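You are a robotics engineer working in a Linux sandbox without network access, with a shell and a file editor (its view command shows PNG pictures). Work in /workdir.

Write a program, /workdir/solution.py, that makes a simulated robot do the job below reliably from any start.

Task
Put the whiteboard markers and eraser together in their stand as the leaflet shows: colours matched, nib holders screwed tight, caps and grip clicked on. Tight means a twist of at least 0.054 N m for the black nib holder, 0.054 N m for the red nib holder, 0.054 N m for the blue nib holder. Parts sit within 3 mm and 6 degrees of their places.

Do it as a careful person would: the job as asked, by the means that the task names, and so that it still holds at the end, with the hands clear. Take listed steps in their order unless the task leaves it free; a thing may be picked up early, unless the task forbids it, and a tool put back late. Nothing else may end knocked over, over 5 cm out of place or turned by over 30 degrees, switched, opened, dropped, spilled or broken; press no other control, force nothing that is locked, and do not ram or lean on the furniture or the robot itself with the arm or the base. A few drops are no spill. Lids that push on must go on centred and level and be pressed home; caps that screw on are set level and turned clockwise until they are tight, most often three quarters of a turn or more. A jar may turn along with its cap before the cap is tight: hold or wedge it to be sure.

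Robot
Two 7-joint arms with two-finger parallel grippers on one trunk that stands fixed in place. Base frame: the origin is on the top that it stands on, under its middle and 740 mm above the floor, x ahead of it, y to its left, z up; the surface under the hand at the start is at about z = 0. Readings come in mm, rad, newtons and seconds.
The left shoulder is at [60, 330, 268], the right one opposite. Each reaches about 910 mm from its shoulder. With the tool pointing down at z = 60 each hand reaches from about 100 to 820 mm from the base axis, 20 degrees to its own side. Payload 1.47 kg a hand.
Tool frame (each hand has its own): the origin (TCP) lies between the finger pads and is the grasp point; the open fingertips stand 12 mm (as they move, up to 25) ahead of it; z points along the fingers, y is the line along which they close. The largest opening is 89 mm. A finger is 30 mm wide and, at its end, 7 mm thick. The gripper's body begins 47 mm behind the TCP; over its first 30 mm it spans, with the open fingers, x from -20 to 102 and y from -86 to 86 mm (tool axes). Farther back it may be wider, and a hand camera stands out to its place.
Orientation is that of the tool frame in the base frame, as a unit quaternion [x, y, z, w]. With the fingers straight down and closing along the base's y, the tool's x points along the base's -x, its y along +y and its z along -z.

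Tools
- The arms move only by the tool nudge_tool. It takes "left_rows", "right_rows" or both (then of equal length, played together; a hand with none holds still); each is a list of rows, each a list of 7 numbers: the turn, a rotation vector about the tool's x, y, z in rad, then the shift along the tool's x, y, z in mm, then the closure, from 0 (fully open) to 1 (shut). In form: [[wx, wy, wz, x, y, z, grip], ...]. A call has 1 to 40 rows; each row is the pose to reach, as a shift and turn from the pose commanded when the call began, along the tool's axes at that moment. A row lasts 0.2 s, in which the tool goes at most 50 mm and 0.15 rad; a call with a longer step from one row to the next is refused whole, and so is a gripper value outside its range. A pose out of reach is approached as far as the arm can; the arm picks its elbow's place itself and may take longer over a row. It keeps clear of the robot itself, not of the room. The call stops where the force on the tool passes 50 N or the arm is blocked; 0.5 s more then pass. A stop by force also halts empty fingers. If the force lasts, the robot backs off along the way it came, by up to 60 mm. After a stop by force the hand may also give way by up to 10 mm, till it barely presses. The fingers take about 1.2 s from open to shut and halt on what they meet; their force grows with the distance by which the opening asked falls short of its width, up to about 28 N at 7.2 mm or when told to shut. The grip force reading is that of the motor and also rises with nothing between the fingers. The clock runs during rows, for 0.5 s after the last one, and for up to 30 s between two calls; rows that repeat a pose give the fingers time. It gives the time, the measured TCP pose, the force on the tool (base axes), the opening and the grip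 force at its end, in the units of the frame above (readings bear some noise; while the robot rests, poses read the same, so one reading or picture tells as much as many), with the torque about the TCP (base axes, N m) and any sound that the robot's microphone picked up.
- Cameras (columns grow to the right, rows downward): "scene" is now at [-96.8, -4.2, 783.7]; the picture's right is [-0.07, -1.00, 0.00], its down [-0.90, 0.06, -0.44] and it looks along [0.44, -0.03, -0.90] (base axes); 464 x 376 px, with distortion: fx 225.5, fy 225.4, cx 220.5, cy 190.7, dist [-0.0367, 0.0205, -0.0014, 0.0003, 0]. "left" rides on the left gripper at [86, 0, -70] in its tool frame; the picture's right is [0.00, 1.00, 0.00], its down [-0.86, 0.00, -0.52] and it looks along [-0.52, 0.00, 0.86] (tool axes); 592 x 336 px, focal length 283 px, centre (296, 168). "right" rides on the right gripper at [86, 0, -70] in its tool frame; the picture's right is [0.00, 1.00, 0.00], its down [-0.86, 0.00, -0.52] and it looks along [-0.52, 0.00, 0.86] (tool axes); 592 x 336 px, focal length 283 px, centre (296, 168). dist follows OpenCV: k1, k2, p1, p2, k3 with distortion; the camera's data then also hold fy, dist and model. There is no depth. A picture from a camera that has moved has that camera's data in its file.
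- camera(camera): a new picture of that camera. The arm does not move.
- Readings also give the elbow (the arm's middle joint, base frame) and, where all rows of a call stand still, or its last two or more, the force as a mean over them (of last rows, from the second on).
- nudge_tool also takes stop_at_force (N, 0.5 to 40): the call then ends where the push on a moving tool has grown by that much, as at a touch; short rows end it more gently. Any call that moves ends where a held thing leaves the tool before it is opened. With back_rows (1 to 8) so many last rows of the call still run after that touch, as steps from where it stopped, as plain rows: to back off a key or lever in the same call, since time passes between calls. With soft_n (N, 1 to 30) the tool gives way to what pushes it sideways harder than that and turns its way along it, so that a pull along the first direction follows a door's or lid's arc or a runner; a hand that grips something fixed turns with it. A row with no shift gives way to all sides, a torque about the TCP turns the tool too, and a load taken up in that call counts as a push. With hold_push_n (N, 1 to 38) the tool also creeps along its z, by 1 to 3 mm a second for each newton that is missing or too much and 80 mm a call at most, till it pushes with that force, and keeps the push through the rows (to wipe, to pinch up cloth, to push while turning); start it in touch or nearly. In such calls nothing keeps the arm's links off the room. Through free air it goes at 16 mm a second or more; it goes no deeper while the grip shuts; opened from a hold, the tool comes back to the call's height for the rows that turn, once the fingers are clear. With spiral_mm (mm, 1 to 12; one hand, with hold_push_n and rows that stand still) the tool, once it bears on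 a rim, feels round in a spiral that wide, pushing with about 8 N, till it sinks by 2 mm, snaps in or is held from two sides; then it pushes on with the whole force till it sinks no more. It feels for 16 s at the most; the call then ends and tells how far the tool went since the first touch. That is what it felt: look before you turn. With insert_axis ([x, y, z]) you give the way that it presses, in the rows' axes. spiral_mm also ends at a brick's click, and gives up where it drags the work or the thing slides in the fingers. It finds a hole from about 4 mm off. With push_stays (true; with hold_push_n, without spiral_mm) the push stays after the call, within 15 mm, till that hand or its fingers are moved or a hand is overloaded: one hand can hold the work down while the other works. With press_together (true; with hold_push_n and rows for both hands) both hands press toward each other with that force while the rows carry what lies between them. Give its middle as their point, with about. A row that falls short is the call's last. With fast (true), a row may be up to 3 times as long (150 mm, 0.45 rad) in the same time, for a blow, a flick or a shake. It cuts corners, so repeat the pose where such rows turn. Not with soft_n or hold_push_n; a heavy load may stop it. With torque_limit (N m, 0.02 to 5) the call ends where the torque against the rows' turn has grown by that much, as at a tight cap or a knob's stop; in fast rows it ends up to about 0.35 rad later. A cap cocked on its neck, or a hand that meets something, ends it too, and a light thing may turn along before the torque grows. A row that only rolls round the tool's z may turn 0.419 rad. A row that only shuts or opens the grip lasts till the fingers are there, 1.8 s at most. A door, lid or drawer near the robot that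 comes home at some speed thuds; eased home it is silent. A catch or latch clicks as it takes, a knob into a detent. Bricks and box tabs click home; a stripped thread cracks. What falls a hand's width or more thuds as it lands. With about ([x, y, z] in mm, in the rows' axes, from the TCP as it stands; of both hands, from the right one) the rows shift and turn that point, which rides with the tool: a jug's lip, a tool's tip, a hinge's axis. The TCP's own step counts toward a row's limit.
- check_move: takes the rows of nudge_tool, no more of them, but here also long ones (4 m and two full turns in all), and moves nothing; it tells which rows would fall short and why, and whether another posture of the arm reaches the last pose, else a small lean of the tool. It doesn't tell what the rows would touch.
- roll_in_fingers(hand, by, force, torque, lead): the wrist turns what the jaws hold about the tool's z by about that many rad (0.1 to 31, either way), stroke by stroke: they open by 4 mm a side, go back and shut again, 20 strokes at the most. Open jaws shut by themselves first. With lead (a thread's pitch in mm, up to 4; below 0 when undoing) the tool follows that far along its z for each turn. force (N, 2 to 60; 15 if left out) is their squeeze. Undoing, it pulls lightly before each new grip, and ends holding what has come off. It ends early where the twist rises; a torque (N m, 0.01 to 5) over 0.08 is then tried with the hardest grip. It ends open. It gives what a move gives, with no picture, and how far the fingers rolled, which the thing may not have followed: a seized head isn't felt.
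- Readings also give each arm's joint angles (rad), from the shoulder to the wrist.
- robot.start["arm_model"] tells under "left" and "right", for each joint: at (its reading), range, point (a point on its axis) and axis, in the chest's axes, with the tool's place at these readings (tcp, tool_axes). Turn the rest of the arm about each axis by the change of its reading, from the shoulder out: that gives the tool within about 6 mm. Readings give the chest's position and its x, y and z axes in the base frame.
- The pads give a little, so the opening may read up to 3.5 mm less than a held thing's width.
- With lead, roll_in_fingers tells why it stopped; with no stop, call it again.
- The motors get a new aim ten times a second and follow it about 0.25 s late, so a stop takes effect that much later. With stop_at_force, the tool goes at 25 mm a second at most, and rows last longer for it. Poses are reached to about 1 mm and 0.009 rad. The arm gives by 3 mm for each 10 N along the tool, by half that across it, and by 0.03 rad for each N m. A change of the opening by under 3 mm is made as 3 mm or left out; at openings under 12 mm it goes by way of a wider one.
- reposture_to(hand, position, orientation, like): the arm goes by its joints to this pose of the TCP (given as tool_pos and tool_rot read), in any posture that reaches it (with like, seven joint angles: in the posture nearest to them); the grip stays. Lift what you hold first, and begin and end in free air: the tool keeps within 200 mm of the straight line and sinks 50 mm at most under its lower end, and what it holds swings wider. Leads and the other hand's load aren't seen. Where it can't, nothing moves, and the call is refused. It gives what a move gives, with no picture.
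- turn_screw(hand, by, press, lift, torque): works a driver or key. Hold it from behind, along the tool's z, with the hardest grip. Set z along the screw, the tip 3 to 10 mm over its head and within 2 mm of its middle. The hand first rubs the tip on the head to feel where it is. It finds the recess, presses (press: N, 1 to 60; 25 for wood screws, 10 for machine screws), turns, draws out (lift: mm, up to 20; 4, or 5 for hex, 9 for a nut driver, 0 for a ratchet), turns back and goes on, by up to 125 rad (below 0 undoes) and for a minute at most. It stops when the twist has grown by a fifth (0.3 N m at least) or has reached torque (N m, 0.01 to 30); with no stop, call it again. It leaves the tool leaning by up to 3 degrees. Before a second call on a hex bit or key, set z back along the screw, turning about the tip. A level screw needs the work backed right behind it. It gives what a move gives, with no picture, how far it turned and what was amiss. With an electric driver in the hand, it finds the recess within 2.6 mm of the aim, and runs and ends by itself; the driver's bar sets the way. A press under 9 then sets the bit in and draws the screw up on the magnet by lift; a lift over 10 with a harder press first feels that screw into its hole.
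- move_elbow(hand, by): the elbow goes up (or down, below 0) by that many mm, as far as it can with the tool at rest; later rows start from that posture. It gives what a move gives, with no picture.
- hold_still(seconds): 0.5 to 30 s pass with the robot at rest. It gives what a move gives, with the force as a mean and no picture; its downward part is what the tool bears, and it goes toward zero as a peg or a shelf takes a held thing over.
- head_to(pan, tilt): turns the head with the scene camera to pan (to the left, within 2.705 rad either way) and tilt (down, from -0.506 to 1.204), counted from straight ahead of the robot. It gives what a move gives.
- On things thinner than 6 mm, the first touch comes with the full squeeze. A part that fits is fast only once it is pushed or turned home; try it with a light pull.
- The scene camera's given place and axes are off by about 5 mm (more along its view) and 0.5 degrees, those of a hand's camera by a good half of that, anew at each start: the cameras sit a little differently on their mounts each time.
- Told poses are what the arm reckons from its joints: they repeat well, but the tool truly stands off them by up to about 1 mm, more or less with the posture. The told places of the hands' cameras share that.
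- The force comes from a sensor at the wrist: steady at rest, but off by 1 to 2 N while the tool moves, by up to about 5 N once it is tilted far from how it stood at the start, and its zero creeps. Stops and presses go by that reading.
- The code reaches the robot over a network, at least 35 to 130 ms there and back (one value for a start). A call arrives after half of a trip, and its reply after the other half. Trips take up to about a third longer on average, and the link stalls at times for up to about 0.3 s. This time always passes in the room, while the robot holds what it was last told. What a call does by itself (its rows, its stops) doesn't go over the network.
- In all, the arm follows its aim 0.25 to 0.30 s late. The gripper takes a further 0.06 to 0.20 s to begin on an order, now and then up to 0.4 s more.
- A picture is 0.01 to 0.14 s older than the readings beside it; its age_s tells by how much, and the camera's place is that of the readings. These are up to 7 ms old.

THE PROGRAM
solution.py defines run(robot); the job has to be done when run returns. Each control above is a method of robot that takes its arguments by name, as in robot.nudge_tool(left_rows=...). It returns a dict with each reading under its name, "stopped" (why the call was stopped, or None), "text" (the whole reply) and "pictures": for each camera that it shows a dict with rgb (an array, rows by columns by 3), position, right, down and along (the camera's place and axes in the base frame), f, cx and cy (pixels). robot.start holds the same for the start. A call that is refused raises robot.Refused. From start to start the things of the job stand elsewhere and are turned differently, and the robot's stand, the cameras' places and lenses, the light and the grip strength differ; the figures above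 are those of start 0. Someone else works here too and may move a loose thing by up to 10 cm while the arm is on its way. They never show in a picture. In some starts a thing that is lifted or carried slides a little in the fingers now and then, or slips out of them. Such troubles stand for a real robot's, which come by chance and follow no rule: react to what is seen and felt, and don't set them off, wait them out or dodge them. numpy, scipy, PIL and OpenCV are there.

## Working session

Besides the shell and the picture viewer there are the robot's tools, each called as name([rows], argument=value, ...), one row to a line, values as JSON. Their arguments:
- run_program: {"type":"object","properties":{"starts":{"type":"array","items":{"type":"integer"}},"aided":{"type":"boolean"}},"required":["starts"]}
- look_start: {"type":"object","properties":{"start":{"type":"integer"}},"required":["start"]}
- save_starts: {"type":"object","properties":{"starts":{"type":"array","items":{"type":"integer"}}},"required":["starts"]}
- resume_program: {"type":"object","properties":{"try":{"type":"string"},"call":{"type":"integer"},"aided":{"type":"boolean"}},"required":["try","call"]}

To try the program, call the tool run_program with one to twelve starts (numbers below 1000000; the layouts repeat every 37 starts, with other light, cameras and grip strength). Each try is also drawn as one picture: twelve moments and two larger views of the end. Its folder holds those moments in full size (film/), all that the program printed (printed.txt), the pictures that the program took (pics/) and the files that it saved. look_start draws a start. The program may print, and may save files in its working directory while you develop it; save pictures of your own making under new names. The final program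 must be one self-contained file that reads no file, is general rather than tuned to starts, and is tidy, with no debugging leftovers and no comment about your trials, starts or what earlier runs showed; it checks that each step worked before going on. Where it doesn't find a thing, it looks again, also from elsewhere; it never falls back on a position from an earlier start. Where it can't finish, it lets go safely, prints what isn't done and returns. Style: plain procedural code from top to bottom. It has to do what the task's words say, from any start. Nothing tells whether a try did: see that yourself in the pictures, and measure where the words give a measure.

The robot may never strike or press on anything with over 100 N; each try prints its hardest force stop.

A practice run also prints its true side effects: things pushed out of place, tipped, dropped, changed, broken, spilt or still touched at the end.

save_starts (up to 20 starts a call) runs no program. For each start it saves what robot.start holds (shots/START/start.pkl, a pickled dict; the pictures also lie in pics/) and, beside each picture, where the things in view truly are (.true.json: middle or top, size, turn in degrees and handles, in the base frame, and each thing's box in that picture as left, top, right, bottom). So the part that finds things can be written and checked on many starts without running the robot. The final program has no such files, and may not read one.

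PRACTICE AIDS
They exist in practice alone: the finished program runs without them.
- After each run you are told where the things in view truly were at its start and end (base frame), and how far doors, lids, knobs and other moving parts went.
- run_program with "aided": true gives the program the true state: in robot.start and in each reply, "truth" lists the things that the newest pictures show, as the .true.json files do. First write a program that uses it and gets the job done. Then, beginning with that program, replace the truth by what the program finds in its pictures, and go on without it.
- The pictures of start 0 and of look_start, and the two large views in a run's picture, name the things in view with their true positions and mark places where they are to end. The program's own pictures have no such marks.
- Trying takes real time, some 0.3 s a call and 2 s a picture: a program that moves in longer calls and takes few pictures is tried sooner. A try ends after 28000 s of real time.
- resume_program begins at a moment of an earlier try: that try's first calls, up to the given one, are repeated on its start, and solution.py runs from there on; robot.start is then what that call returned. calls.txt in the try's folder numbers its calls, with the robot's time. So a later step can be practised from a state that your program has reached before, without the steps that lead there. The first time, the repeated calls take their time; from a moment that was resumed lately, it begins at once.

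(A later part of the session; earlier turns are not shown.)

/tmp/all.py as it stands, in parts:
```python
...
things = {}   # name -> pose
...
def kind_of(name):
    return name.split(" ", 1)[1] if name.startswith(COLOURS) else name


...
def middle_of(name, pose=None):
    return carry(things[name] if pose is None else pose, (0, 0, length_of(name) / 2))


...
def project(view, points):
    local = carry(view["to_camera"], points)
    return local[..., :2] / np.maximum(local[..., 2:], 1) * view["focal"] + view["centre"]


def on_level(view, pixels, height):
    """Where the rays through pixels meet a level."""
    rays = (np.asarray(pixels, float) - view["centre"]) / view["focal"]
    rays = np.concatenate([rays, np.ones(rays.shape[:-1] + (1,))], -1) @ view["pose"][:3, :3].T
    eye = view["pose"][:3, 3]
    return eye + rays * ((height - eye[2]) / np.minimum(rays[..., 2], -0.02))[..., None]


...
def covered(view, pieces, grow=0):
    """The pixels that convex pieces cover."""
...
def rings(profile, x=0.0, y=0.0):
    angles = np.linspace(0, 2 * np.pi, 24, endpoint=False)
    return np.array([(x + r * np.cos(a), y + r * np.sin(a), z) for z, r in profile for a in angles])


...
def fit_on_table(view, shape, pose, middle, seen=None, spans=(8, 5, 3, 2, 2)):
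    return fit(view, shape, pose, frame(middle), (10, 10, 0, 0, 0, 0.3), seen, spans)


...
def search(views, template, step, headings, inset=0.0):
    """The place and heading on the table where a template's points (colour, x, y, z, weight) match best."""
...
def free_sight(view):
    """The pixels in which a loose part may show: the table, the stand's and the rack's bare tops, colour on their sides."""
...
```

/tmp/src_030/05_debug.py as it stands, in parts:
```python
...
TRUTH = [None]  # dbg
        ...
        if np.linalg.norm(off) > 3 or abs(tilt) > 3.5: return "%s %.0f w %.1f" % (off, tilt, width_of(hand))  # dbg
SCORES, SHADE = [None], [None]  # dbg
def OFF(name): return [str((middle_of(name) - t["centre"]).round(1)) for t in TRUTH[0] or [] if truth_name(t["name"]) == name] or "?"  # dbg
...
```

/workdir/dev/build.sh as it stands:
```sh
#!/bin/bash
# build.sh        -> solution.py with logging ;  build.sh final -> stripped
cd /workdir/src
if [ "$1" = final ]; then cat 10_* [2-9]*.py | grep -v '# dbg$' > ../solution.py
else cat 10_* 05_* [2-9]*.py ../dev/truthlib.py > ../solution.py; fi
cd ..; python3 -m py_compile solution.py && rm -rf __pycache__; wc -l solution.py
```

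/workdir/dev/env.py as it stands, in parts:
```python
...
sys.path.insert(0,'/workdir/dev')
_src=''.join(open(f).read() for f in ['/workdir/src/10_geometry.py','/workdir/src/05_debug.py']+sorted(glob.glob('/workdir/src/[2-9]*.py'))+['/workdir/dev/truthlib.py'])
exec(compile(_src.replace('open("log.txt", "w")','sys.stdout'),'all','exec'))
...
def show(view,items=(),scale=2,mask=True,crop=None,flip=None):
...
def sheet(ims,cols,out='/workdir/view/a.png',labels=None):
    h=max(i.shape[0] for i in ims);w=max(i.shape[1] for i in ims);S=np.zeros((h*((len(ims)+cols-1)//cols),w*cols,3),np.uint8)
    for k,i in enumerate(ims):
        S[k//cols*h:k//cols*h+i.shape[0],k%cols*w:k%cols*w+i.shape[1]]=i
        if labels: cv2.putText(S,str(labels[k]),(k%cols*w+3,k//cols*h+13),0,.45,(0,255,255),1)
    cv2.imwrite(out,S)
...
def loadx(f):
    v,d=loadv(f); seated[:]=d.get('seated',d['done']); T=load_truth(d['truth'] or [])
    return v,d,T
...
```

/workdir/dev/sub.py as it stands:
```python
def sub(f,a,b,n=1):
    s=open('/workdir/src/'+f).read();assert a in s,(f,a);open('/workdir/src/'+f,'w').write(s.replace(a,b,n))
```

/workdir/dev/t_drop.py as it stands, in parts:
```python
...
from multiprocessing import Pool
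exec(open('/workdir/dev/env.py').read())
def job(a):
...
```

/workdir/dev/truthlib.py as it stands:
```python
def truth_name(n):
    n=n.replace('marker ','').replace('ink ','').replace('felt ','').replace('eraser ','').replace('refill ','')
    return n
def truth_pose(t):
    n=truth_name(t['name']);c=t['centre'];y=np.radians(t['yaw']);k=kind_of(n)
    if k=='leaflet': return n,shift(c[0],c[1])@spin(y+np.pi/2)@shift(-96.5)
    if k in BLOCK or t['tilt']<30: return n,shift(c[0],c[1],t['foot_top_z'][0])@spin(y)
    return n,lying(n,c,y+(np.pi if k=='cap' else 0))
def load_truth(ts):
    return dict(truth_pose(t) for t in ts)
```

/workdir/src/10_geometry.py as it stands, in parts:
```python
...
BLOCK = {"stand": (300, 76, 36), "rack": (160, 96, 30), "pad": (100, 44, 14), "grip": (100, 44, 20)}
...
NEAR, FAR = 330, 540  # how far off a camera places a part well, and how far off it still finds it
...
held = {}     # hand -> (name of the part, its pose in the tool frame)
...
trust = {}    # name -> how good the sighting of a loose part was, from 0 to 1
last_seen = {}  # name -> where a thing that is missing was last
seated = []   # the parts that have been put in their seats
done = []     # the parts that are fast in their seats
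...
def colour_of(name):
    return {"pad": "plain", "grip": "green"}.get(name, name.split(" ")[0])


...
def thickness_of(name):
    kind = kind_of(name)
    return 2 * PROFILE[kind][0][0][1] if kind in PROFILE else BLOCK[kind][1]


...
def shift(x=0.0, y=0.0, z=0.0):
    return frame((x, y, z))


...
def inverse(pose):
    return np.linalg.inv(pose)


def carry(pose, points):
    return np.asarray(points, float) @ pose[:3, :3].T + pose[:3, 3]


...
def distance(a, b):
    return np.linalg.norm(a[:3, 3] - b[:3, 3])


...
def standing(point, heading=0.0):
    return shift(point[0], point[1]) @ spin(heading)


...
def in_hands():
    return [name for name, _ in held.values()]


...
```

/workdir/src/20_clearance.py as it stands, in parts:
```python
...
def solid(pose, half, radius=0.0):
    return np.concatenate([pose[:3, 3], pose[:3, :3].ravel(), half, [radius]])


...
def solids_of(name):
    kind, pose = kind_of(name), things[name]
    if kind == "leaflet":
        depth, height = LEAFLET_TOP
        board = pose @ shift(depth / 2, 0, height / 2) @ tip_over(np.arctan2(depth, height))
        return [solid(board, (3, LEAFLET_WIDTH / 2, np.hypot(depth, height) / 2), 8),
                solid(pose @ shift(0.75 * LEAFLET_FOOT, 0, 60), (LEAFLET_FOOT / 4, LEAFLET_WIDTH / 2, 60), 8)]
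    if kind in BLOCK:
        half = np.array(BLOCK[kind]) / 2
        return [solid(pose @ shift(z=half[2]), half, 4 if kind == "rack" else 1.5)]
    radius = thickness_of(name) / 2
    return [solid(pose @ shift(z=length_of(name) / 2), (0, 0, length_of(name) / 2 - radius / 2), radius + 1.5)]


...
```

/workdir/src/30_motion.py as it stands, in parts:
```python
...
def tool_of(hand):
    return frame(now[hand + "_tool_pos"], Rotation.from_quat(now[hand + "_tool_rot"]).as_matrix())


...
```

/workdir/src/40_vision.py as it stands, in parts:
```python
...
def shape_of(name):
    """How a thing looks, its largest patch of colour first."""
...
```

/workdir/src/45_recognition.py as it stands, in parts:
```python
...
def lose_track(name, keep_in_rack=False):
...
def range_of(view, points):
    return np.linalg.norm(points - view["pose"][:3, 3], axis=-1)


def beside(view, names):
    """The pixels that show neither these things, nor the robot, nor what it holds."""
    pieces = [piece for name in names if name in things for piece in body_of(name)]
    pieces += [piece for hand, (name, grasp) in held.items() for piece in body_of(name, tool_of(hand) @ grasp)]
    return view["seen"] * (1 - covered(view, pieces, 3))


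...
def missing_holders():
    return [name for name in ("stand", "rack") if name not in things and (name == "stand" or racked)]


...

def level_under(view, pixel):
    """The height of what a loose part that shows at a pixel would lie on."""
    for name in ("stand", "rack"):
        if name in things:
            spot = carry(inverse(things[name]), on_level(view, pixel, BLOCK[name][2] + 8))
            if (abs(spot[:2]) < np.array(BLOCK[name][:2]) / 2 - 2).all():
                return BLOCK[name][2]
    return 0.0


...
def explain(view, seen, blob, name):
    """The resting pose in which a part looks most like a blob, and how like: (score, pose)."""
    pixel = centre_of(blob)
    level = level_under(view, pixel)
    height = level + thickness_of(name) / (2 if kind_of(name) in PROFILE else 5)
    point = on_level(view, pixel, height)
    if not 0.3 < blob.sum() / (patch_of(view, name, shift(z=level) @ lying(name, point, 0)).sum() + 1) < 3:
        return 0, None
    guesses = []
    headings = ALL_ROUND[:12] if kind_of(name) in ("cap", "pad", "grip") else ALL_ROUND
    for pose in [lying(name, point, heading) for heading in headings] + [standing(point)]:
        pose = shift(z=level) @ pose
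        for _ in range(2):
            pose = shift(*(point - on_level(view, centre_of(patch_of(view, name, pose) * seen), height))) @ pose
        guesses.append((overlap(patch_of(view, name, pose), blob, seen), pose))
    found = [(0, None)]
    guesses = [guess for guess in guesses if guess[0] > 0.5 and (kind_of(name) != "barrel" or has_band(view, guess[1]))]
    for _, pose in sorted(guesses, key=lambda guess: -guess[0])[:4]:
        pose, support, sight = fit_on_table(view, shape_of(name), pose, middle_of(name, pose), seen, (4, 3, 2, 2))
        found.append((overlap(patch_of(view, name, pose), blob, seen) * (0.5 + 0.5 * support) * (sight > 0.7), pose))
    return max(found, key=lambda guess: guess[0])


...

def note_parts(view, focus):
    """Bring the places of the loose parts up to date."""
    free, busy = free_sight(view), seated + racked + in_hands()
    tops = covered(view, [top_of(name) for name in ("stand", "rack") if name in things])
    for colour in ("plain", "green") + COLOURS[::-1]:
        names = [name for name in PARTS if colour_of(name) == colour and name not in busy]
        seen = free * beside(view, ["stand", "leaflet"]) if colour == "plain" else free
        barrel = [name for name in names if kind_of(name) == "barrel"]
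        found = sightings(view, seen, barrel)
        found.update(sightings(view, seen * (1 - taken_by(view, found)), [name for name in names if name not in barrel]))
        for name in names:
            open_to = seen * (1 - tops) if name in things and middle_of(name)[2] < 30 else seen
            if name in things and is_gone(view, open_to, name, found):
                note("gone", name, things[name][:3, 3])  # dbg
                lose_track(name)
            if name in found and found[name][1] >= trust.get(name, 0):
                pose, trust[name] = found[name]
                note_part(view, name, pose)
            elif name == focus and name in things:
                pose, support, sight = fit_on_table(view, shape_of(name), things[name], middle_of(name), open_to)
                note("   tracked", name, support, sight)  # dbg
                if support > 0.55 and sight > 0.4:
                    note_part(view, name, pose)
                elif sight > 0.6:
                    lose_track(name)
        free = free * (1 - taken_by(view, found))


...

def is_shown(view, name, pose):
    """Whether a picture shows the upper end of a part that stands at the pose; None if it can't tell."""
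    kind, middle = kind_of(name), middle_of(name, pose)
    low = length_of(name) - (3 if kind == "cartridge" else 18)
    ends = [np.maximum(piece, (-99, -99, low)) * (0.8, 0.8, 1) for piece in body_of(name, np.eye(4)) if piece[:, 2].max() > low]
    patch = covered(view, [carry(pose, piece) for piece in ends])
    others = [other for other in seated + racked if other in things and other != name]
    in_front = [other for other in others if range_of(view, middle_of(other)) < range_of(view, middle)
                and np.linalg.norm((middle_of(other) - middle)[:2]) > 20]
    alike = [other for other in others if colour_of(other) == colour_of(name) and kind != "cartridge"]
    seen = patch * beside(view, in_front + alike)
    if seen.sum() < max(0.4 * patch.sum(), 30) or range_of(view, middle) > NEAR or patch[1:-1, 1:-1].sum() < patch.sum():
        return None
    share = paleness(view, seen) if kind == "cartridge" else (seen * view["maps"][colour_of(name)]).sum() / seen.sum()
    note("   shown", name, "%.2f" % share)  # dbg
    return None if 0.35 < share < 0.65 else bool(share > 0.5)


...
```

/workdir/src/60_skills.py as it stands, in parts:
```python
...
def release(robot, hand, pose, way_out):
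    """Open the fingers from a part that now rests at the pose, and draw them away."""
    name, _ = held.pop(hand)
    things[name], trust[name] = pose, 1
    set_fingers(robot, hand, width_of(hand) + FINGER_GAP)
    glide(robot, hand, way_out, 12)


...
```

```bash
cd /workdir; grep -n "^def fit" -B1 -A42 src/40_vision.py | sed -n 1,75p; cat > dev/t_free2.py <<'EOF'
# t_free2.py name run:id ... : crops with free_sight mask and the true outline
import sys
exec(open('/workdir/dev/env.py').read())
ims=[]
for a in sys.argv[1:]:
    run,i,name=a.split(':');name=name.replace('_',' ')
    v,d,T=loadx(f'/workdir/runs/{run}/v{int(i):03d}.pkl');things.pop(name,None)
    ims.append(show(dict(v,seen=free_sight(v)),[(shape_of(name),T[name],(0,255,0))],2,crop=(middle_of(name,T[name]),110)))
sheet(ims,6,labels=[a.split(':')[0][-2:]+':'+a.split(':')[1] for a in sys.argv[1:]])
EOF
python3 dev/t_free2.py 036_start63:{49,50,51,59,60,62}:blue_cartridge 036_start64:{40,41,44,46,49,51}:black_cartridge 036_start75:{29,30,31,32,33,34}:red_cartridge 036_start66:{7,8,9,12,16,18}:black_barrel
```

```text
223-
224:def fit(view, shape, pose, pivot, leeway, seen=None, spans=(8, 5, 3, 2, 2)):
225-    """Move a pose about a pivot, by about the leeway (3 shifts, 3 turns), till the shape lies on the picture.
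226-
227-    Gives the pose, the share of the outline in sight that found its edge, and the share that is in sight.
228-    """
229-    seen, leeway = view["seen"] if seen is None else seen, np.array(leeway, float) + 1e-6
230-    change, moved, support, sight = np.zeros(6), pose, 0.0, 0.0
231-    for span in spans:
232-        edges, sight = edges_of(view, seen, shape, moved, span)
233-        hits = edges[np.isfinite(edges[:, 5])]
234-        if len(hits) < 6:
235-            return moved, 0.0, sight
236-        points, normals, offsets = hits[:, :3], hits[:, 3:5], hits[:, 5]
237-        motions = list(pivot[:3, :3].T) + [np.cross(axis, points - pivot[:3, 3]) for axis in pivot[:3, :3].T]
238-        pixels = project(view, points)
239-        slopes = np.column_stack([((project(view, points + 1e-3 * motion) - pixels) * normals).sum(1) * 1e3
240-                                  for motion in motions])
241-        step = np.zeros(6)
242-        for scale in (0.8, 0.4, 0.25):
243-            weights = 0.3 / (1 + ((offsets - slopes @ step) / max(scale * span, 0.6)) ** 2) ** 2
244-            step = np.linalg.solve((slopes.T * weights) @ slopes + np.diag(leeway ** -2),
245-                                   (slopes.T * weights) @ offsets - change / leeway ** 2)
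246-        change += step
247-        moved = pivot @ frame(change[:3], Rotation.from_rotvec(change[3:]).as_matrix()) @ inverse(pivot) @ pose
248-        support = (abs(offsets - slopes @ step) < 1.3).sum() / len(edges)
249-    return moved, support, sight
250-
251-
252:def fit_on_table(view, shape, pose, middle, seen=None, spans=(8, 5, 3, 2, 2)):
253-    return fit(view, shape, pose, frame(middle), (10, 10, 0, 0, 0, 0.3), seen, spans)
254-
255-
256-def calibrate(view):
257-    """Correct a hand camera's place by where it sees its own open fingers."""
258-    hand = view["camera"]
259-    tool, shape = tool_of(hand), [("black", finger_pads(width_of(hand)))]
260-    tips = covered(view, [carry(tool, np.maximum(pad, (-99, -99, 1))) for pad in shape[0][1]], 14)
261-    tips *= 1 - covered(view, [carry(tool, box((14, 16), (side * 49, side * 60), (-30, -5))) for side in (1, -1)], 10)
262-    seeming, support, _ = fit(view, shape, tool, view["pose"], (3, 3, 3, 0.004, 0.004, 0.005), tips, (12, 8, 4, 2, 2))
263-    note("calibrate", hand, "%.2f" % support, (inverse(tool) @ seeming)[:3, 3])  # dbg
264-    if support > 0.5:
265-        mounting[hand] = view["to_camera"] @ tool @ inverse(seeming) @ view["pose"]
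266-
267-
268-def over_table(points, inset=0.0):
269-    pose, half = room["table"]
270-    return (abs(carry(inverse(pose), points)[..., :2]) < half - inset).all(-1)
271-
272-
273-def search(views, template, step, headings, inset=0.0):
274-    """The place and heading on the table where a template's points (colour, x, y, z, weight) match best."""
275-    pad = int(max(np.hypot(x, y) for _, x, y, _, _ in template) / step) + 2
276-    pose, half = room["table"]
277-    corners = carry(pose, box((-half[0], half[0]), (-half[1], half[1]), [0]))
278-    xs, ys = (np.arange(corners[:, i].min() - pad * step, corners[:, i].max() + pad * step, step) for i in (0, 1))
279-    grid = np.stack(np.meshgrid(xs, ys, [0.0], indexing="ij"), -1)[:, :, 0]
280-    evidence = {}
281-    for height in {z for _, _, _, z, _ in template}:
282-        pixels = [project(view, grid + height * UP) for view in views]
283-        sights = [sample(view["seen"], spots) / np.linalg.norm(grid - view["pose"][:3, 3], axis=2) ** 2 * 1e6
284-                  for view, spots in zip(views, pixels)]
285-        for colour in {hue for hue, _, _, z, _ in template if z == height}:
286-            total = sum((2 * sample(view["maps"][colour], spots) - 1) * sight for view, spots, sight in zip(views, pixels, sights))
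287-            evidence[colour, height] = (total / (sum(sights) + 0.05)).astype(np.float32)
288-    inner = grid[pad:-pad, pad:-pad]
289-    allowed, best = over_table(inner, inset), (-np.inf, None)
290-    for heading in headings:
291-        score = np.zeros(inner.shape[:2], np.float32)
292-        for colour, x, y, z, weight in template:
293-            i, j = np.round(rotation_z(heading)[:2, :2] @ (x, y) / step).astype(int) + pad
294-            score += weight * evidence[colour, z][i:i + score.shape[0], j:j + score.shape[1]]
```

View /workdir/view/a.png

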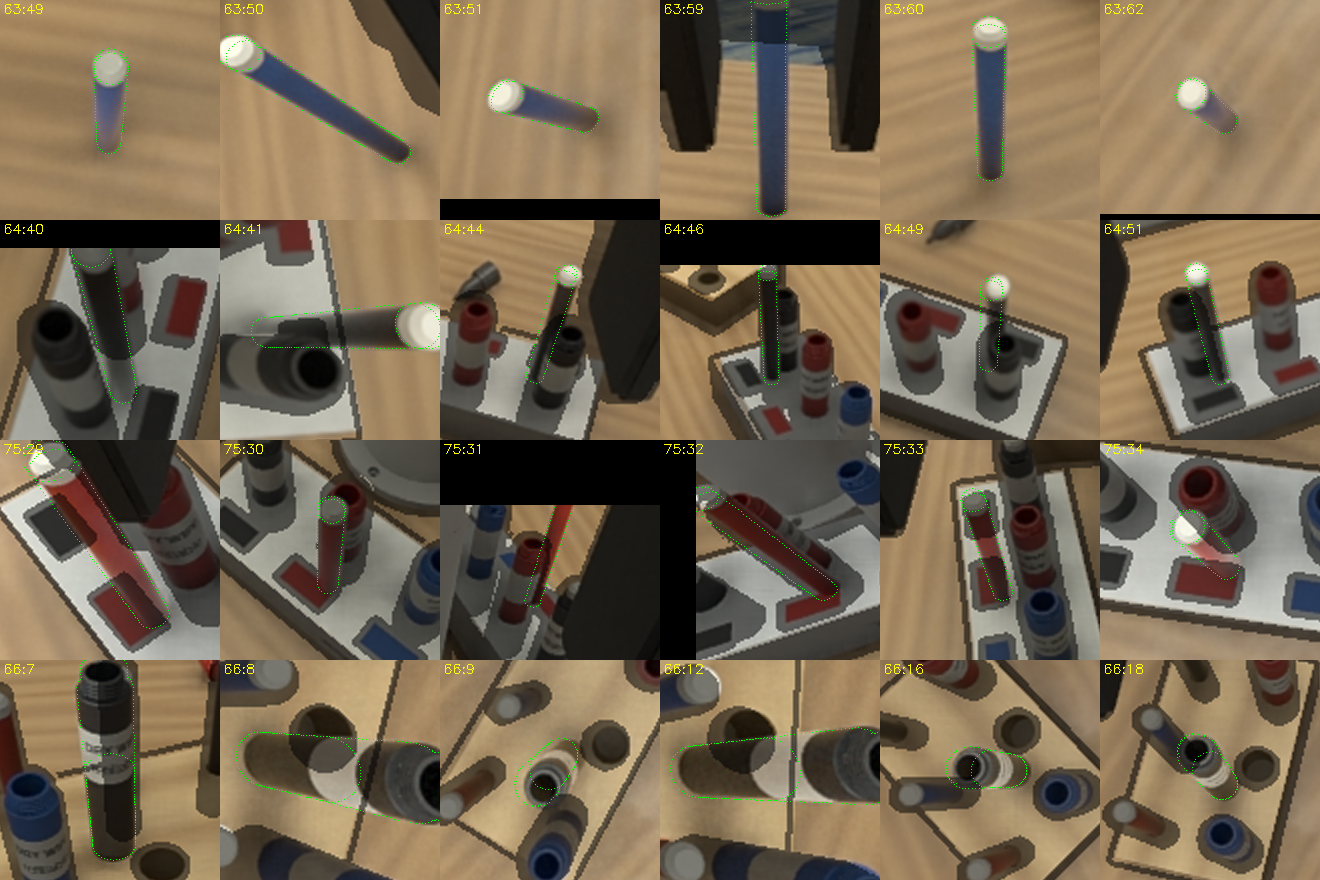

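```bash
cd /workdir; python3 - <<'EOF'
exec(open('/workdir/dev/sub.py').read())
sub('10_geometry.py','''seated = []   #''','''let_go_at = {}  # part -> where its middle was when it last left the fingers
seated = []   #''')
sub('30_motion.py','''        name, _ = held.pop(hand)
        last_seen[name] = tool_of(hand)[:3, 3]
''','''        name, grasp = held.pop(hand)
        last_seen[name] = let_go_at[name] = middle_of(name, tool_of(hand) @ grasp)
''')
sub('60_skills.py','''    things[name], trust[name] = pose, 1
''','''    things[name], trust[name], let_go_at[name] = pose, 1, middle_of(name, pose)
''')
sub('20_clearance.py','''        half = np.array(BLOCK[kind]) / 2
        return [solid(pose @ shift(z=half[2]), half, 4 if kind == "rack" else 1.5)]
''','''        half, doubt = np.array(BLOCK[kind]) / 2, 2.5 * (kind == "rack")
        return [solid(pose @ shift(z=half[2] - doubt), half, 1.5 + doubt)]
''')
sub('45_recognition.py','''def level_under(view, pixel):
    """The height of what a loose part that shows at a pixel would lie on."""
    for name in ("stand", "rack"):
        if name in things:
            spot = carry(inverse(things[name]), on_level(view, pixel, BLOCK[name][2] + 8))
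            if (abs(spot[:2]) < np.array(BLOCK[name][:2]) / 2 - 2).all():
                return BLOCK[name][2]
    return 0.0
''','''def level_at(point):
    """The height of what a loose part would rest on at a spot."""
    for name in ("stand", "rack"):
        if name in things and (abs(carry(inverse(things[name]), point)[:2]) < np.array(BLOCK[name][:2]) / 2 - 2).all():
            return BLOCK[name][2]
    return 0.0
''')
sub('45_recognition.py','''    level = level_under(view, pixel)
''','''    level = level_at(on_level(view, pixel, BLOCK["stand"][2] + 6))
''')
sub('45_recognition.py','''def note_parts(view, focus):
    """Bring the places of the loose parts up to date."""
    free, busy = free_sight(view), seated + racked + in_hands()
''','''def note_on_end(view, name):
    """A long part may stand on end right below where it left the fingers; tells whether a picture shows it there."""
    pose = shift(z=level_at(let_go_at[name])) @ standing(let_go_at[name])
    seen = beside(view, in_front_of(view, middle_of(name, pose)))
    pose, support, sight = fit_on_table(view, shape_of(name), pose, middle_of(name, pose), seen, (12, 8, 5, 3, 2, 2))
    shaft = seen * covered(view, [carry(pose, rings([(z, thickness_of(name) / 2 - 2) for z in (68, 78)]))])
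    coloured = (shaft * view["maps"][colour_of(name)]).sum() / (shaft.sum() + 10)
    ON_END[0] = support, sight, coloured, is_shown(view, name, pose), pose  # dbg
    if support < 0.5 or sight < 0.6 or coloured < 0.5 or not is_shown(view, name, pose):
        return False
    things[name], trust[name], let_go_at[name] = pose, 1, middle_of(name, pose)
    note("   on end", name, OFF(name))  # dbg
    return True


def note_parts(view, focus):
    """Bring the places of the loose parts up to date."""
    free, busy = free_sight(view), seated + racked + in_hands()
    on_end = [name for name in slots if name in let_go_at and name not in busy and note_on_end(view, name)]
    free, busy = free * beside(view, on_end), busy + on_end
''')
sub('45_recognition.py','''    others = [other for other in seated + racked if other in things and other != name]
    in_front = [other for other in others if range_of(view, middle_of(other)) < range_of(view, middle)
                and np.linalg.norm((middle_of(other) - middle)[:2]) > 20]
    alike = [other for other in others if colour_of(other) == colour_of(name) and kind != "cartridge"]
    seen = patch * beside(view, in_front + alike)
''','''    alike = [other for other in seated + racked if other != name and colour_of(other) == colour_of(name)]
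    seen = patch * beside(view, in_front_of(view, middle) + ([] if kind == "cartridge" else alike))
''')
sub('45_recognition.py','''def is_shown(view, name, pose):''','''def in_front_of(view, point):
    """The parts in the stand and in the rack that may hide what stands at a point."""
    return [name for name in seated + racked if name in things and range_of(view, middle_of(name)) < range_of(view, point)
            and np.linalg.norm((middle_of(name) - point)[:2]) > 12]


def is_shown(view, name, pose):''')
sub('05_debug.py','SCORES, SHADE = [None], [None]','SCORES, SHADE, ON_END = [None], [None], [None]')
EOF
cat > dev/t_end.py <<'EOF'
# t_end.py run... : note_on_end on pictures after a drop
import sys,re
from multiprocessing import Pool
exec(open('/workdir/dev/env.py').read())
def job(a):
    run,i,name,at=a
    global note
    note=lambda *w:None
    v,d,T=loadx(f'/workdir/runs/{run}/v{i:03d}.pkl');TRUTH[0]=d['truth'];trust.clear();last_seen.clear()
    if v['camera']=='scene' or missing_holders(): return None
    up=name in T and T[name][2,2]>.9
    lose_track(name); let_go_at[name]=middle_of(name,T[name])+np.random.default_rng(i).normal(0,2.5,3) if up else at
    m=np.array([*let_go_at[name][:2],60]);u=project(v,m)
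    if not(15<u[0]<577 and 15<u[1]<321) or range_of(v,m)>NEAR or carry(v['to_camera'],m)[2]<0: return None
    ok=note_on_end(v,name);s=ON_END[0]
    return run,name,up,'%d:%s(%.2f %.2f %.2f %s%s)'%(i,'Y' if ok else '',*s[:3],str(s[3])[0],' e%.0f'%distance(s[4],T[name]) if up else '')
jobs=[]
for f in sorted(sum([glob.glob('/workdir/runs/%s*/log.txt'%r) for r in sys.argv[1:]],[])):
    run=f.split('/')[3];lost={}
    for l in open(f):
        if m:=re.search(r'LOST (\w+ [a-z ]+) \[(.*)\]',l): lost[m[1]]=np.array(m[2].split(),float)
        if (m:=re.search(r'gripped (\w+ [a-z ]+) (left|right) ([\d.]+)',l)) and float(m[3])>6: lost.pop(m[1],0)
        if m:=re.search(r'picture (\d+)',l): jobs+=[(run,int(m[1]),n,lost[n]) for n in lost]
with Pool(2) as P: res=[r for r in P.map(job,jobs) if r]
G={}
for r in res: G.setdefault(r[:3],[]).append(r[3])
for k,v in G.items(): print(*k,'%d/%d'%(sum('Y' in x for x in v),len(v)),' '.join(v[:9]))
EOF
time OMP_NUM_THREADS=1 python3 dev/t_end.py 036
```

```text
036_start63 red barrel False 0/1 34:(0.02 1.00 0.00 F)
036_start63 blue cartridge True 6/18 49:(0.42 0.99 0.29 T e1) 50:Y(0.63 0.99 0.74 T e1) 51:(0.45 0.99 0.33 T e0) 59:Y(0.75 0.99 0.96 T e2) 60:Y(0.63 0.99 0.67 T e1) 62:(0.36 0.99 0.00 T e1) 66:(0.39 0.98 0.11 T e2) 68:(0.57 0.99 0.48 N e2) 77:(0.41 0.99 0.19 T e2)
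036_start64 red barrel True 7/9 11:(0.80 0.88 0.98 N e4) 12:Y(0.77 1.00 0.99 T e2) 16:Y(0.70 0.99 0.97 T e2) 19:Y(0.76 0.99 0.97 T e3) 21:Y(0.74 0.99 0.98 T e6) 27:Y(0.57 0.99 0.90 T e1) 28:Y(0.67 0.99 0.99 T e3) 29:(0.83 0.62 0.99 N e2) 32:Y(0.66 0.99 0.99 T e2)
036_start64 black cartridge True 4/26 40:(0.67 0.79 0.62 N e3) 41:Y(0.55 0.99 0.51 T e1) 54:(0.53 0.99 0.36 T e3) 55:(0.61 0.99 0.39 T e3) 65:Y(0.63 0.99 0.51 T e3) 66:Y(0.61 0.99 0.52 T e3) 67:(0.66 0.99 0.47 T e3) 68:(0.61 0.99 0.45 T e2) 69:(0.81 0.61 0.57 N e4)
036_start65 black barrel False 0/1 8:(0.17 0.66 0.00 N)
036_start65 blue cartridge True 0/14 26:(0.38 0.99 0.09 T e2) 30:(0.43 0.98 0.20 T e1) 33:(0.36 0.98 0.09 T e1) 34:(0.83 0.10 0.00 N e3) 35:(0.53 0.99 0.41 T e1) 50:(0.53 0.99 0.39 T e1) 51:(0.34 0.99 0.36 T e1) 58:(0.54 0.99 0.35 T e1) 63:(0.42 0.99 0.32 T e1)
036_start65 blue cartridge False 0/2 72:(0.08 0.99 0.00 F) 73:(0.10 0.99 0.06 F)
036_start66 black barrel True 13/22 7:(0.82 0.95 0.95 N e1) 8:Y(0.69 1.00 0.90 T e3) 11:(0.84 0.64 0.00 N e2) 12:Y(0.73 1.00 0.92 T e3) 13:(0.00 0.00 0.00 N e9) 30:(0.82 0.67 0.00 N e2) 31:Y(0.71 1.00 0.91 T e3) 33:Y(0.73 0.99 0.88 T e1) 42:(0.78 0.60 0.57 N e2)
036_start66 black barrel False 0/12 91:(0.07 1.00 0.23 F) 94:(0.30 0.99 0.93 T) 95:(0.05 1.00 0.22 F) 96:(0.05 0.98 0.10 F) 97:(0.16 1.00 0.13 F) 98:(0.04 0.84 0.04 F) 99:(0.10 0.76 0.00 N) 100:(0.11 1.00 0.25 F) 101:(0.17 1.00 0.46 N)
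036_start68 blue barrel True 4/5 13:(0.74 0.79 0.97 N e1) 22:Y(0.81 1.00 0.98 T e1) 23:Y(0.66 1.00 0.99 T e0) 24:Y(0.79 0.92 0.99 T e2) 25:Y(0.71 0.99 0.99 T e1)
036_start68 blue cartridge False 0/2 35:(0.00 0.72 0.00 N) 36:(0.18 0.99 0.00 F)
036_start69 red barrel True 1/2 8:Y(0.71 0.99 0.99 T e1) 9:(0.15 0.91 0.51 N e4)
036_start69 red barrel False 0/3 10:(0.04 1.00 0.00 F) 11:(0.07 0.89 0.00 F) 12:(0.16 0.47 0.00 N)
036_start69 black cartridge True 6/20 19:(0.65 0.69 0.91 N e1) 20:(0.93 0.59 0.61 N e2) 22:Y(0.59 0.99 0.57 T e2) 25:Y(0.79 0.99 0.67 T e11) 26:(0.00 0.00 0.00 N e9) 48:(0.57 0.99 0.47 T e2) 60:Y(0.71 0.99 0.50 T e2) 61:(0.68 0.99 0.41 T e2) 63:Y(0.71 0.96 0.63 T e3)
036_start73 black barrel True 4/4 7:Y(0.60 0.99 0.92 T e1) 8:Y(0.74 1.00 0.92 T e1) 10:Y(0.72 1.00 0.92 T e2) 11:Y(0.68 1.00 0.87 T e2)
036_start73 blue cartridge False 0/2 27:(0.06 0.99 0.00 T) 28:(0.00 0.10 0.00 N)
036_start75 black barrel False 0/2 10:(0.11 0.99 0.00 F) 12:(0.31 1.00 0.20 F)
036_start75 red cartridge True 3/26 28:(0.59 0.38 0.00 N e8) 29:Y(0.55 0.72 0.77 T e3) 30:(0.41 0.99 0.32 T e2) 34:(0.26 0.99 0.05 T e1) 36:(0.41 0.46 0.38 N e1) 37:(0.58 0.17 0.00 N e2) 41:(0.43 0.99 0.11 T e1) 43:(0.98 0.39 0.76 N e5) 44:(0.47 0.99 0.24 T e2)
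real	0m16.520s
user	0m26.827s
sys	0m5.210s
```

```bash
cd /workdir; python3 - <<'EOF'
exec(open('/workdir/dev/sub.py').read())
sub('45_recognition.py','''    shaft = seen * covered(view, [carry(pose, rings([(z, thickness_of(name) / 2 - 2) for z in (68, 78)]))])
    coloured = (shaft * view["maps"][colour_of(name)]).sum() / (shaft.sum() + 10)
    ON_END[0] = support, sight, coloured, is_shown(view, name, pose), pose  # dbg
    if support < 0.5 or sight < 0.6 or coloured < 0.5 or not is_shown(view, name, pose):
''','''    ON_END[0] = support, sight, 0, is_shown(view, name, pose), pose  # dbg
    if support < {"barrel": 0.5, "cartridge": 0.33}[kind_of(name)] or sight < 0.6 or not is_shown(view, name, pose):
''')
EOF
OMP_NUM_THREADS=1 python3 dev/t_end.py 036 | cut -d' ' -f1-5; dev/build.sh; cat dev/exp_drop.py >> solution.py
```

```text
036_start63 red barrel False 0/1
036_start63 blue cartridge True 16/18
036_start64 red barrel True 7/9
036_start64 black cartridge True 18/26
036_start65 black barrel False 0/1
036_start65 blue cartridge True 12/14
036_start65 blue cartridge False 0/2
036_start66 black barrel True 13/22
036_start66 black barrel False 0/12
036_start68 blue barrel True 4/5
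036_start68 blue cartridge False 0/2
036_start69 red barrel True 1/2
036_start69 red barrel False 0/3
036_start69 black cartridge True 15/20
036_start73 black barrel True 4/4
036_start73 blue cartridge False 0/2
036_start75 black barrel False 0/2
036_start75 red cartridge True 9/26
2124 solution.py
```

run_program(starts=[63,64,66,69,75,78], aided=true)

```text
start 63: the program ran to its end; ended at 539 s after 323 calls; force stops 0; side effects: none; picture: runs/037_start63/film.png
truly, at the start (base frame, mm): marker stand middle [407.0, -31.0, 18.0], turned -94.0 degrees; black marker barrel middle [165.0, 74.0, 48.0], turned -109.0 degrees; black ink cartridge middle [201.0, 3.0, 49.0], turned -109.0 degrees; red marker barrel middle [148.0, 21.0, 48.0], turned -109.0 degrees; red ink cartridge middle [236.0, 108.0, 49.0], turned -109.0 degrees; blue marker barrel middle [183.0, 126.0, 48.0], turned -109.0 degrees; blue ink cartridge middle [218.0, 55.0, 49.0], turned -109.0 degrees; felt pad middle [221.0, -275.0, 9.0], turned -65.0 degrees; black nib holder middle [384.0, -650.0, 9.0], turned 54.0 degrees; black marker cap middle [266.0, -408.0, 11.0], turned -174.0 degrees; red nib holder middle [269.0, -140.0, 9.0], turned 92.0 degrees; red marker cap middle [349.0, -306.0, 11.0], turned 173.0 degrees; blue nib holder middle [333.0, -377.0, 9.0], turned -41.0 degrees; eraser grip middle [315.0, -512.0, 10.0], turned -165.0 degrees; refill rack middle [192.0, 65.0, 15.0], turned -109.0 degrees; leaflet middle [631.0, -294.0, 133.0], turned -78.0 degrees
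truly, at the end (base frame, mm): marker stand middle [407.0, -30.0, 18.0], turned -94.0 degrees; black marker barrel middle [424.0, 89.0, 51.0], turned -126.0 degrees; black ink cartridge middle [423.0, 89.0, 56.0], turned -86.0 degrees; red marker barrel middle [420.0, 31.0, 51.0], turned -148.0 degrees; red ink cartridge middle [419.0, 30.0, 56.0], turned -102.0 degrees; blue marker barrel middle [416.0, -27.0, 51.0], turned -170.0 degrees; blue ink cartridge middle [417.0, -27.0, 56.0], turned 107.0 degrees; felt pad middle [221.0, -275.0, 9.0], turned -65.0 degrees; black nib holder middle [384.0, -650.0, 9.0], turned 54.0 degrees; red nib holder middle [269.0, -140.0, 9.0], turned 92.0 degrees; red marker cap middle [349.0, -306.0, 11.0], turned 173.0 degrees; blue nib holder middle [333.0, -377.0, 9.0], turned -41.0 degrees; eraser grip middle [315.0, -512.0, 10.0], turned -165.0 degrees

start 64: the program ran to its end; ended at 398 s after 218 calls; force stops 0; side effects: none; picture: runs/037_start64/film.png
truly, at the start (base frame, mm): marker stand middle [275.0, 50.0, 18.0], turned -90.0 degrees; black marker barrel middle [249.0, 372.0, 48.0], turned -63.0 degrees; black ink cartridge middle [324.0, 348.0, 49.0], turned -63.0 degrees; red marker barrel middle [274.0, 323.0, 48.0], turned -63.0 degrees; red ink cartridge middle [274.0, 446.0, 49.0], turned -63.0 degrees; blue marker barrel middle [224.0, 421.0, 48.0], turned -63.0 degrees; blue ink cartridge middle [299.0, 397.0, 49.0], turned -63.0 degrees; felt pad middle [470.0, -99.0, 9.0], turned -165.0 degrees; black nib holder middle [160.0, 83.0, 9.0], turned -36.0 degrees; black marker cap middle [268.0, -142.0, 11.0], turned -105.0 degrees; red nib holder middle [372.0, 7.0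, 9.0], turned 164.0 degrees; red marker cap middle [584.0, -88.0, 11.0], turned 41.0 degrees; blue nib holder middle [217.0, -236.0, 9.0], turned 166.0 degrees; blue marker cap middle [121.0, -171.0, 11.0], turned -3.0 degrees; eraser grip middle [402.0, -243.0, 10.0], turned -41.0 degrees; refill rack middle [274.0, 385.0, 15.0], turned -63.0 degrees
truly, at the end (base frame, mm): marker stand middle [274.0, 46.0, 18.0], turned -90.0 degrees; black marker barrel middle [282.0, 166.0, 51.0], turned -32.0 degrees; black ink cartridge middle [282.0, 166.0, 56.0], turned -101.0 degrees; red marker barrel middle [282.0, 108.0, 51.0], turned -34.0 degrees; red ink cartridge middle [282.0, 108.0, 56.0], turned -138.0 degrees; blue marker barrel middle [282.0, 50.0, 51.0], turned -155.0 degrees; blue ink cartridge middle [281.0, 49.0, 56.0], turned -122.0 degrees; felt pad middle [470.0, -99.0, 9.0], turned -165.0 degrees; black nib holder middle [160.0, 83.0, 9.0], turned -36.0 degrees; black marker cap middle [268.0, -142.0, 11.0], turned -105.0 degrees; red nib holder middle [372.0, 7.0, 9.0], turned 164.0 degrees; red marker cap middle [584.0, -88.0, 11.0], turned 41.0 degrees; blue nib holder middle [217.0, -236.0, 9.0], turned 166.0 degrees; blue marker cap middle [121.0, -171.0, 11.0], turned -3.0 degrees; eraser grip middle [402.0, -243.0, 10.0], turned -41.0 degrees

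start 66: the program ran to its end; ended at 632 s after 335 calls; force stops 0; side effects: none; picture: runs/037_start66/film.png
truly, at the start (base frame, mm): marker stand middle [367.0, 284.0, 18.0], turned 168.0 degrees; black marker barrel middle [665.0, 171.0, 48.0], turned -167.0 degrees; black ink cartridge middle [624.0, 105.0, 49.0], turned -167.0 degrees; red marker barrel middle [612.0, 159.0, 48.0], turned -167.0 degrees; red ink cartridge middle [731.0, 129.0, 49.0], turned -167.0 degrees; blue marker barrel middle [719.0, 184.0, 48.0], turned -167.0 degrees; blue ink cartridge middle [678.0, 117.0, 49.0], turned -167.0 degrees; felt pad middle [443.0, 46.0, 9.0], turned -81.0 degrees; black nib holder middle [249.0, -103.0, 9.0], turned -72.0 degrees; black marker cap middle [342.0, -61.0, 11.0], turned 3.0 degrees; red nib holder middle [592.0, -20.0, 9.0], turned 108.0 degrees; red marker cap middle [382.0, -127.0, 11.0], turned -5.0 degrees; blue nib holder middle [191.0, 101.0, 9.0], turned 11.0 degrees; blue marker cap middle [484.0, 135.0, 11.0], turned -3.0 degrees; eraser grip middle [193.0, -206.0, 10.0], turned 140.0 degrees; refill rack middle [671.0, 144.0, 15.0], turned -167.0 degrees
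truly, at the end (base frame, mm): marker stand middle [363.0, 283.0, 18.0], turned 167.0 degrees; black marker barrel middle [478.0, 248.0, 51.0], turned -164.0 degrees; black ink cartridge middle [497.0, -70.0, 6.0], turned 87.0 degrees; red marker barrel middle [422.0, 261.0, 51.0], turned 171.0 degrees; blue marker barrel middle [365.0, 274.0, 51.0], turned 169.0 degrees; felt pad middle [443.0, 46.0, 9.0], turned -81.0 degrees; black nib holder middle [249.0, -103.0, 9.0], turned -72.0 degrees; black marker cap middle [342.0, -61.0, 11.0], turned 3.0 degrees; red nib holder middle [592.0, -20.0, 9.0], turned 108.0 degrees; red marker cap middle [382.0, -127.0, 11.0], turned -5.0 degrees; blue nib holder middle [191.0, 101.0, 9.0], turned 11.0 degrees; blue marker cap middle [484.0, 138.0, 11.0], turned 86.0 degrees; eraser grip middle [193.0, -206.0, 10.0], turned 140.0 degrees; leaflet middle [620.0, -269.0, 133.0], turned -176.0 degrees

start 69: the program ran to its end; ended at 498 s after 264 calls; force stops 0; side effects: none; picture: runs/037_start69/film.png
truly, at the start (base frame, mm): marker stand middle [275.0, -50.0, 18.0], turned -90.0 degrees; black marker barrel middle [286.0, 220.0, 48.0], turned -56.0 degrees; black ink cartridge middle [364.0, 206.0, 49.0], turned -56.0 degrees; red marker barrel middle [317.0, 174.0, 48.0], turned -56.0 degrees; red ink cartridge middle [302.0, 297.0, 49.0], turned -56.0 degrees; blue marker barrel middle [256.0, 266.0, 48.0], turned -56.0 degrees; blue ink cartridge middle [333.0, 251.0, 49.0], turned -56.0 degrees; felt pad middle [390.0, -249.0, 9.0], turned -132.0 degrees; black nib holder middle [149.0, -212.0, 9.0], turned 164.0 degrees; black marker cap middle [154.0, -39.0, 11.0], turned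 -131.0 degrees; red nib holder middle [425.0, -47.0, 9.0], turned 115.0 degrees; red marker cap middle [392.0, -121.0, 11.0], turned -63.0 degrees; blue nib holder middle [92.0, -60.0, 9.0], turned -86.0 degrees; blue marker cap middle [364.0, 46.0, 11.0], turned 124.0 degrees; eraser grip middle [360.0, -412.0, 10.0], turned 31.0 degrees; refill rack middle [310.0, 236.0, 15.0], turned -56.0 degrees
truly, at the end (base frame, mm): marker stand middle [275.0, -50.0, 18.0], turned -90.0 degrees; black marker barrel middle [283.0, 70.0, 51.0], turned -59.0 degrees; black ink cartridge middle [284.0, 70.0, 56.0], turned -39.0 degrees; red marker barrel middle [284.0, 12.0, 51.0], turned -66.0 degrees; red ink cartridge middle [284.0, 12.0, 56.0], turned -107.0 degrees; blue marker barrel middle [284.0, -46.0, 51.0], turned -75.0 degrees; blue ink cartridge middle [283.0, -46.0, 56.0], turned -105.0 degrees; felt pad middle [390.0, -249.0, 9.0], turned -132.0 degrees; black nib holder middle [149.0, -212.0, 9.0], turned 164.0 degrees; black marker cap middle [154.0, -39.0, 11.0], turned -131.0 degrees; red nib holder middle [425.0, -47.0, 9.0], turned 115.0 degrees; red marker cap middle [392.0, -121.0, 11.0], turned -63.0 degrees; blue nib holder middle [92.0, -60.0, 9.0], turned -86.0 degrees; blue marker cap middle [364.0, 46.0, 11.0], turned 124.0 degrees; eraser grip middle [360.0, -412.0, 10.0], turned 31.0 degrees

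start 75: the program ran to its end; ended at 467 s after 247 calls; force stops 0; side effects: none; picture: runs/037_start75/film.png
truly, at the start (base frame, mm): marker stand middle [186.0, -234.0, 18.0], turned 97.0 degrees; black marker barrel middle [183.0, -516.0, 48.0], turned 89.0 degrees; black ink cartridge middle [128.0, -459.0, 49.0], turned 89.0 degrees; red marker barrel middle [184.0, -461.0, 48.0], turned 89.0 degrees; red ink cartridge middle [126.0, -569.0, 49.0], turned 89.0 degrees; blue marker barrel middle [182.0, -571.0, 48.0], turned 89.0 degrees; blue ink cartridge middle [127.0, -514.0, 49.0], turned 89.0 degrees; felt pad middle [376.0, -12.0, 9.0], turned -101.0 degrees; black nib holder middle [158.0, -39.0, 9.0], turned -176.0 degrees; black marker cap middle [93.0, 80.0, 11.0], turned -17.0 degrees; red nib holder middle [79.0, -38.0, 9.0], turned 167.0 degrees; red marker cap middle [-35.0, -108.0, 11.0], turned -61.0 degrees; blue nib holder middle [350.0, 114.0, 9.0], turned -47.0 degrees; blue marker cap middle [11.0, -234.0, 11.0], turned 88.0 degrees; eraser grip middle [190.0, 88.0, 10.0], turned -58.0 degrees; refill rack middle [155.0, -515.0, 15.0], turned 89.0 degrees
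truly, at the end (base frame, mm): marker stand middle [186.0, -234.0, 18.0], turned 97.0 degrees; black marker barrel middle [192.0, -354.0, 51.0], turned -63.0 degrees; black ink cartridge middle [192.0, -355.0, 56.0], turned 134.0 degrees; red marker barrel middle [185.0, -296.0, 51.0], turned 142.0 degrees; red ink cartridge middle [185.0, -296.0, 56.0], turned 102.0 degrees; blue marker barrel middle [178.0, -238.0, 51.0], turned -159.0 degrees; blue ink cartridge middle [178.0, -239.0, 56.0], turned -180.0 degrees; felt pad middle [376.0, -12.0, 9.0], turned -101.0 degrees; black nib holder middle [158.0, -39.0, 9.0], turned -176.0 degrees; black marker cap middle [93.0, 80.0, 11.0], turned -17.0 degrees; red nib holder middle [79.0, -38.0, 9.0], turned 167.0 degrees; red marker cap middle [-35.0, -108.0, 11.0], turned -61.0 degrees; blue nib holder middle [350.0, 114.0, 9.0], turned -47.0 degrees; blue marker cap middle [11.0, -234.0, 11.0], turned 88.0 degrees; eraser grip middle [190.0, 88.0, 10.0], turned -58.0 degrees

start 78: the program ran to its end; ended at 718 s after 405 calls; force stops 0; side effects: none; picture: runs/037_start78/film.png
truly, at the start (base frame, mm): marker stand middle [253.0, 36.0, 18.0], turned -91.0 degrees; black marker barrel middle [322.0, 360.0, 48.0], turned -71.0 degrees; black ink cartridge middle [393.0, 327.0, 49.0], turned -71.0 degrees; red marker barrel middle [340.0, 308.0, 48.0], turned -71.0 degrees; red ink cartridge middle [357.0, 431.0, 49.0], turned -71.0 degrees; blue marker barrel middle [304.0, 412.0, 48.0], turned -71.0 degrees; blue ink cartridge middle [375.0, 379.0, 49.0], turned -71.0 degrees; felt pad middle [400.0, 118.0, 9.0], turned -107.0 degrees; black nib holder middle [324.0, -378.0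, 9.0], turned -129.0 degrees; black marker cap middle [216.0, -227.0, 11.0], turned 140.0 degrees; red nib holder middle [118.0, 57.0, 9.0], turned 119.0 degrees; red marker cap middle [373.0, -147.0, 11.0], turned -116.0 degrees; blue nib holder middle [444.0, -212.0, 9.0], turned 147.0 degrees; blue marker cap middle [93.0, -114.0, 11.0], turned 102.0 degrees; eraser grip middle [301.0, -227.0, 10.0], turned -79.0 degrees; refill rack middle [348.0, 370.0, 15.0], turned -71.0 degrees
truly, at the end (base frame, mm): marker stand middle [253.0, 36.0, 18.0], turned -91.0 degrees; black marker barrel middle [263.0, 156.0, 51.0], turned -105.0 degrees; black ink cartridge middle [263.0, 155.0, 56.0], turned -108.0 degrees; red marker barrel middle [262.0, 98.0, 51.0], turned -92.0 degrees; red ink cartridge middle [262.0, 98.0, 56.0], turned -131.0 degrees; blue marker barrel middle [247.0, 53.0, 79.0], turned -179.0 degrees; blue ink cartridge middle [374.0, 379.0, 49.0], turned -71.0 degrees; felt pad middle [400.0, 118.0, 9.0], turned -107.0 degrees; black nib holder middle [324.0, -378.0, 9.0], turned -129.0 degrees; black marker cap middle [216.0, -227.0, 11.0], turned 140.0 degrees; red nib holder middle [118.0, 57.0, 9.0], turned 119.0 degrees; red marker cap middle [373.0, -147.0, 11.0], turned -116.0 degrees; blue nib holder middle [444.0, -212.0, 9.0], turned 147.0 degrees; blue marker cap middle [93.0, -114.0, 11.0], turned 102.0 degrees; eraser grip middle [301.0, -227.0, 10.0], turned -79.0 degrees
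```

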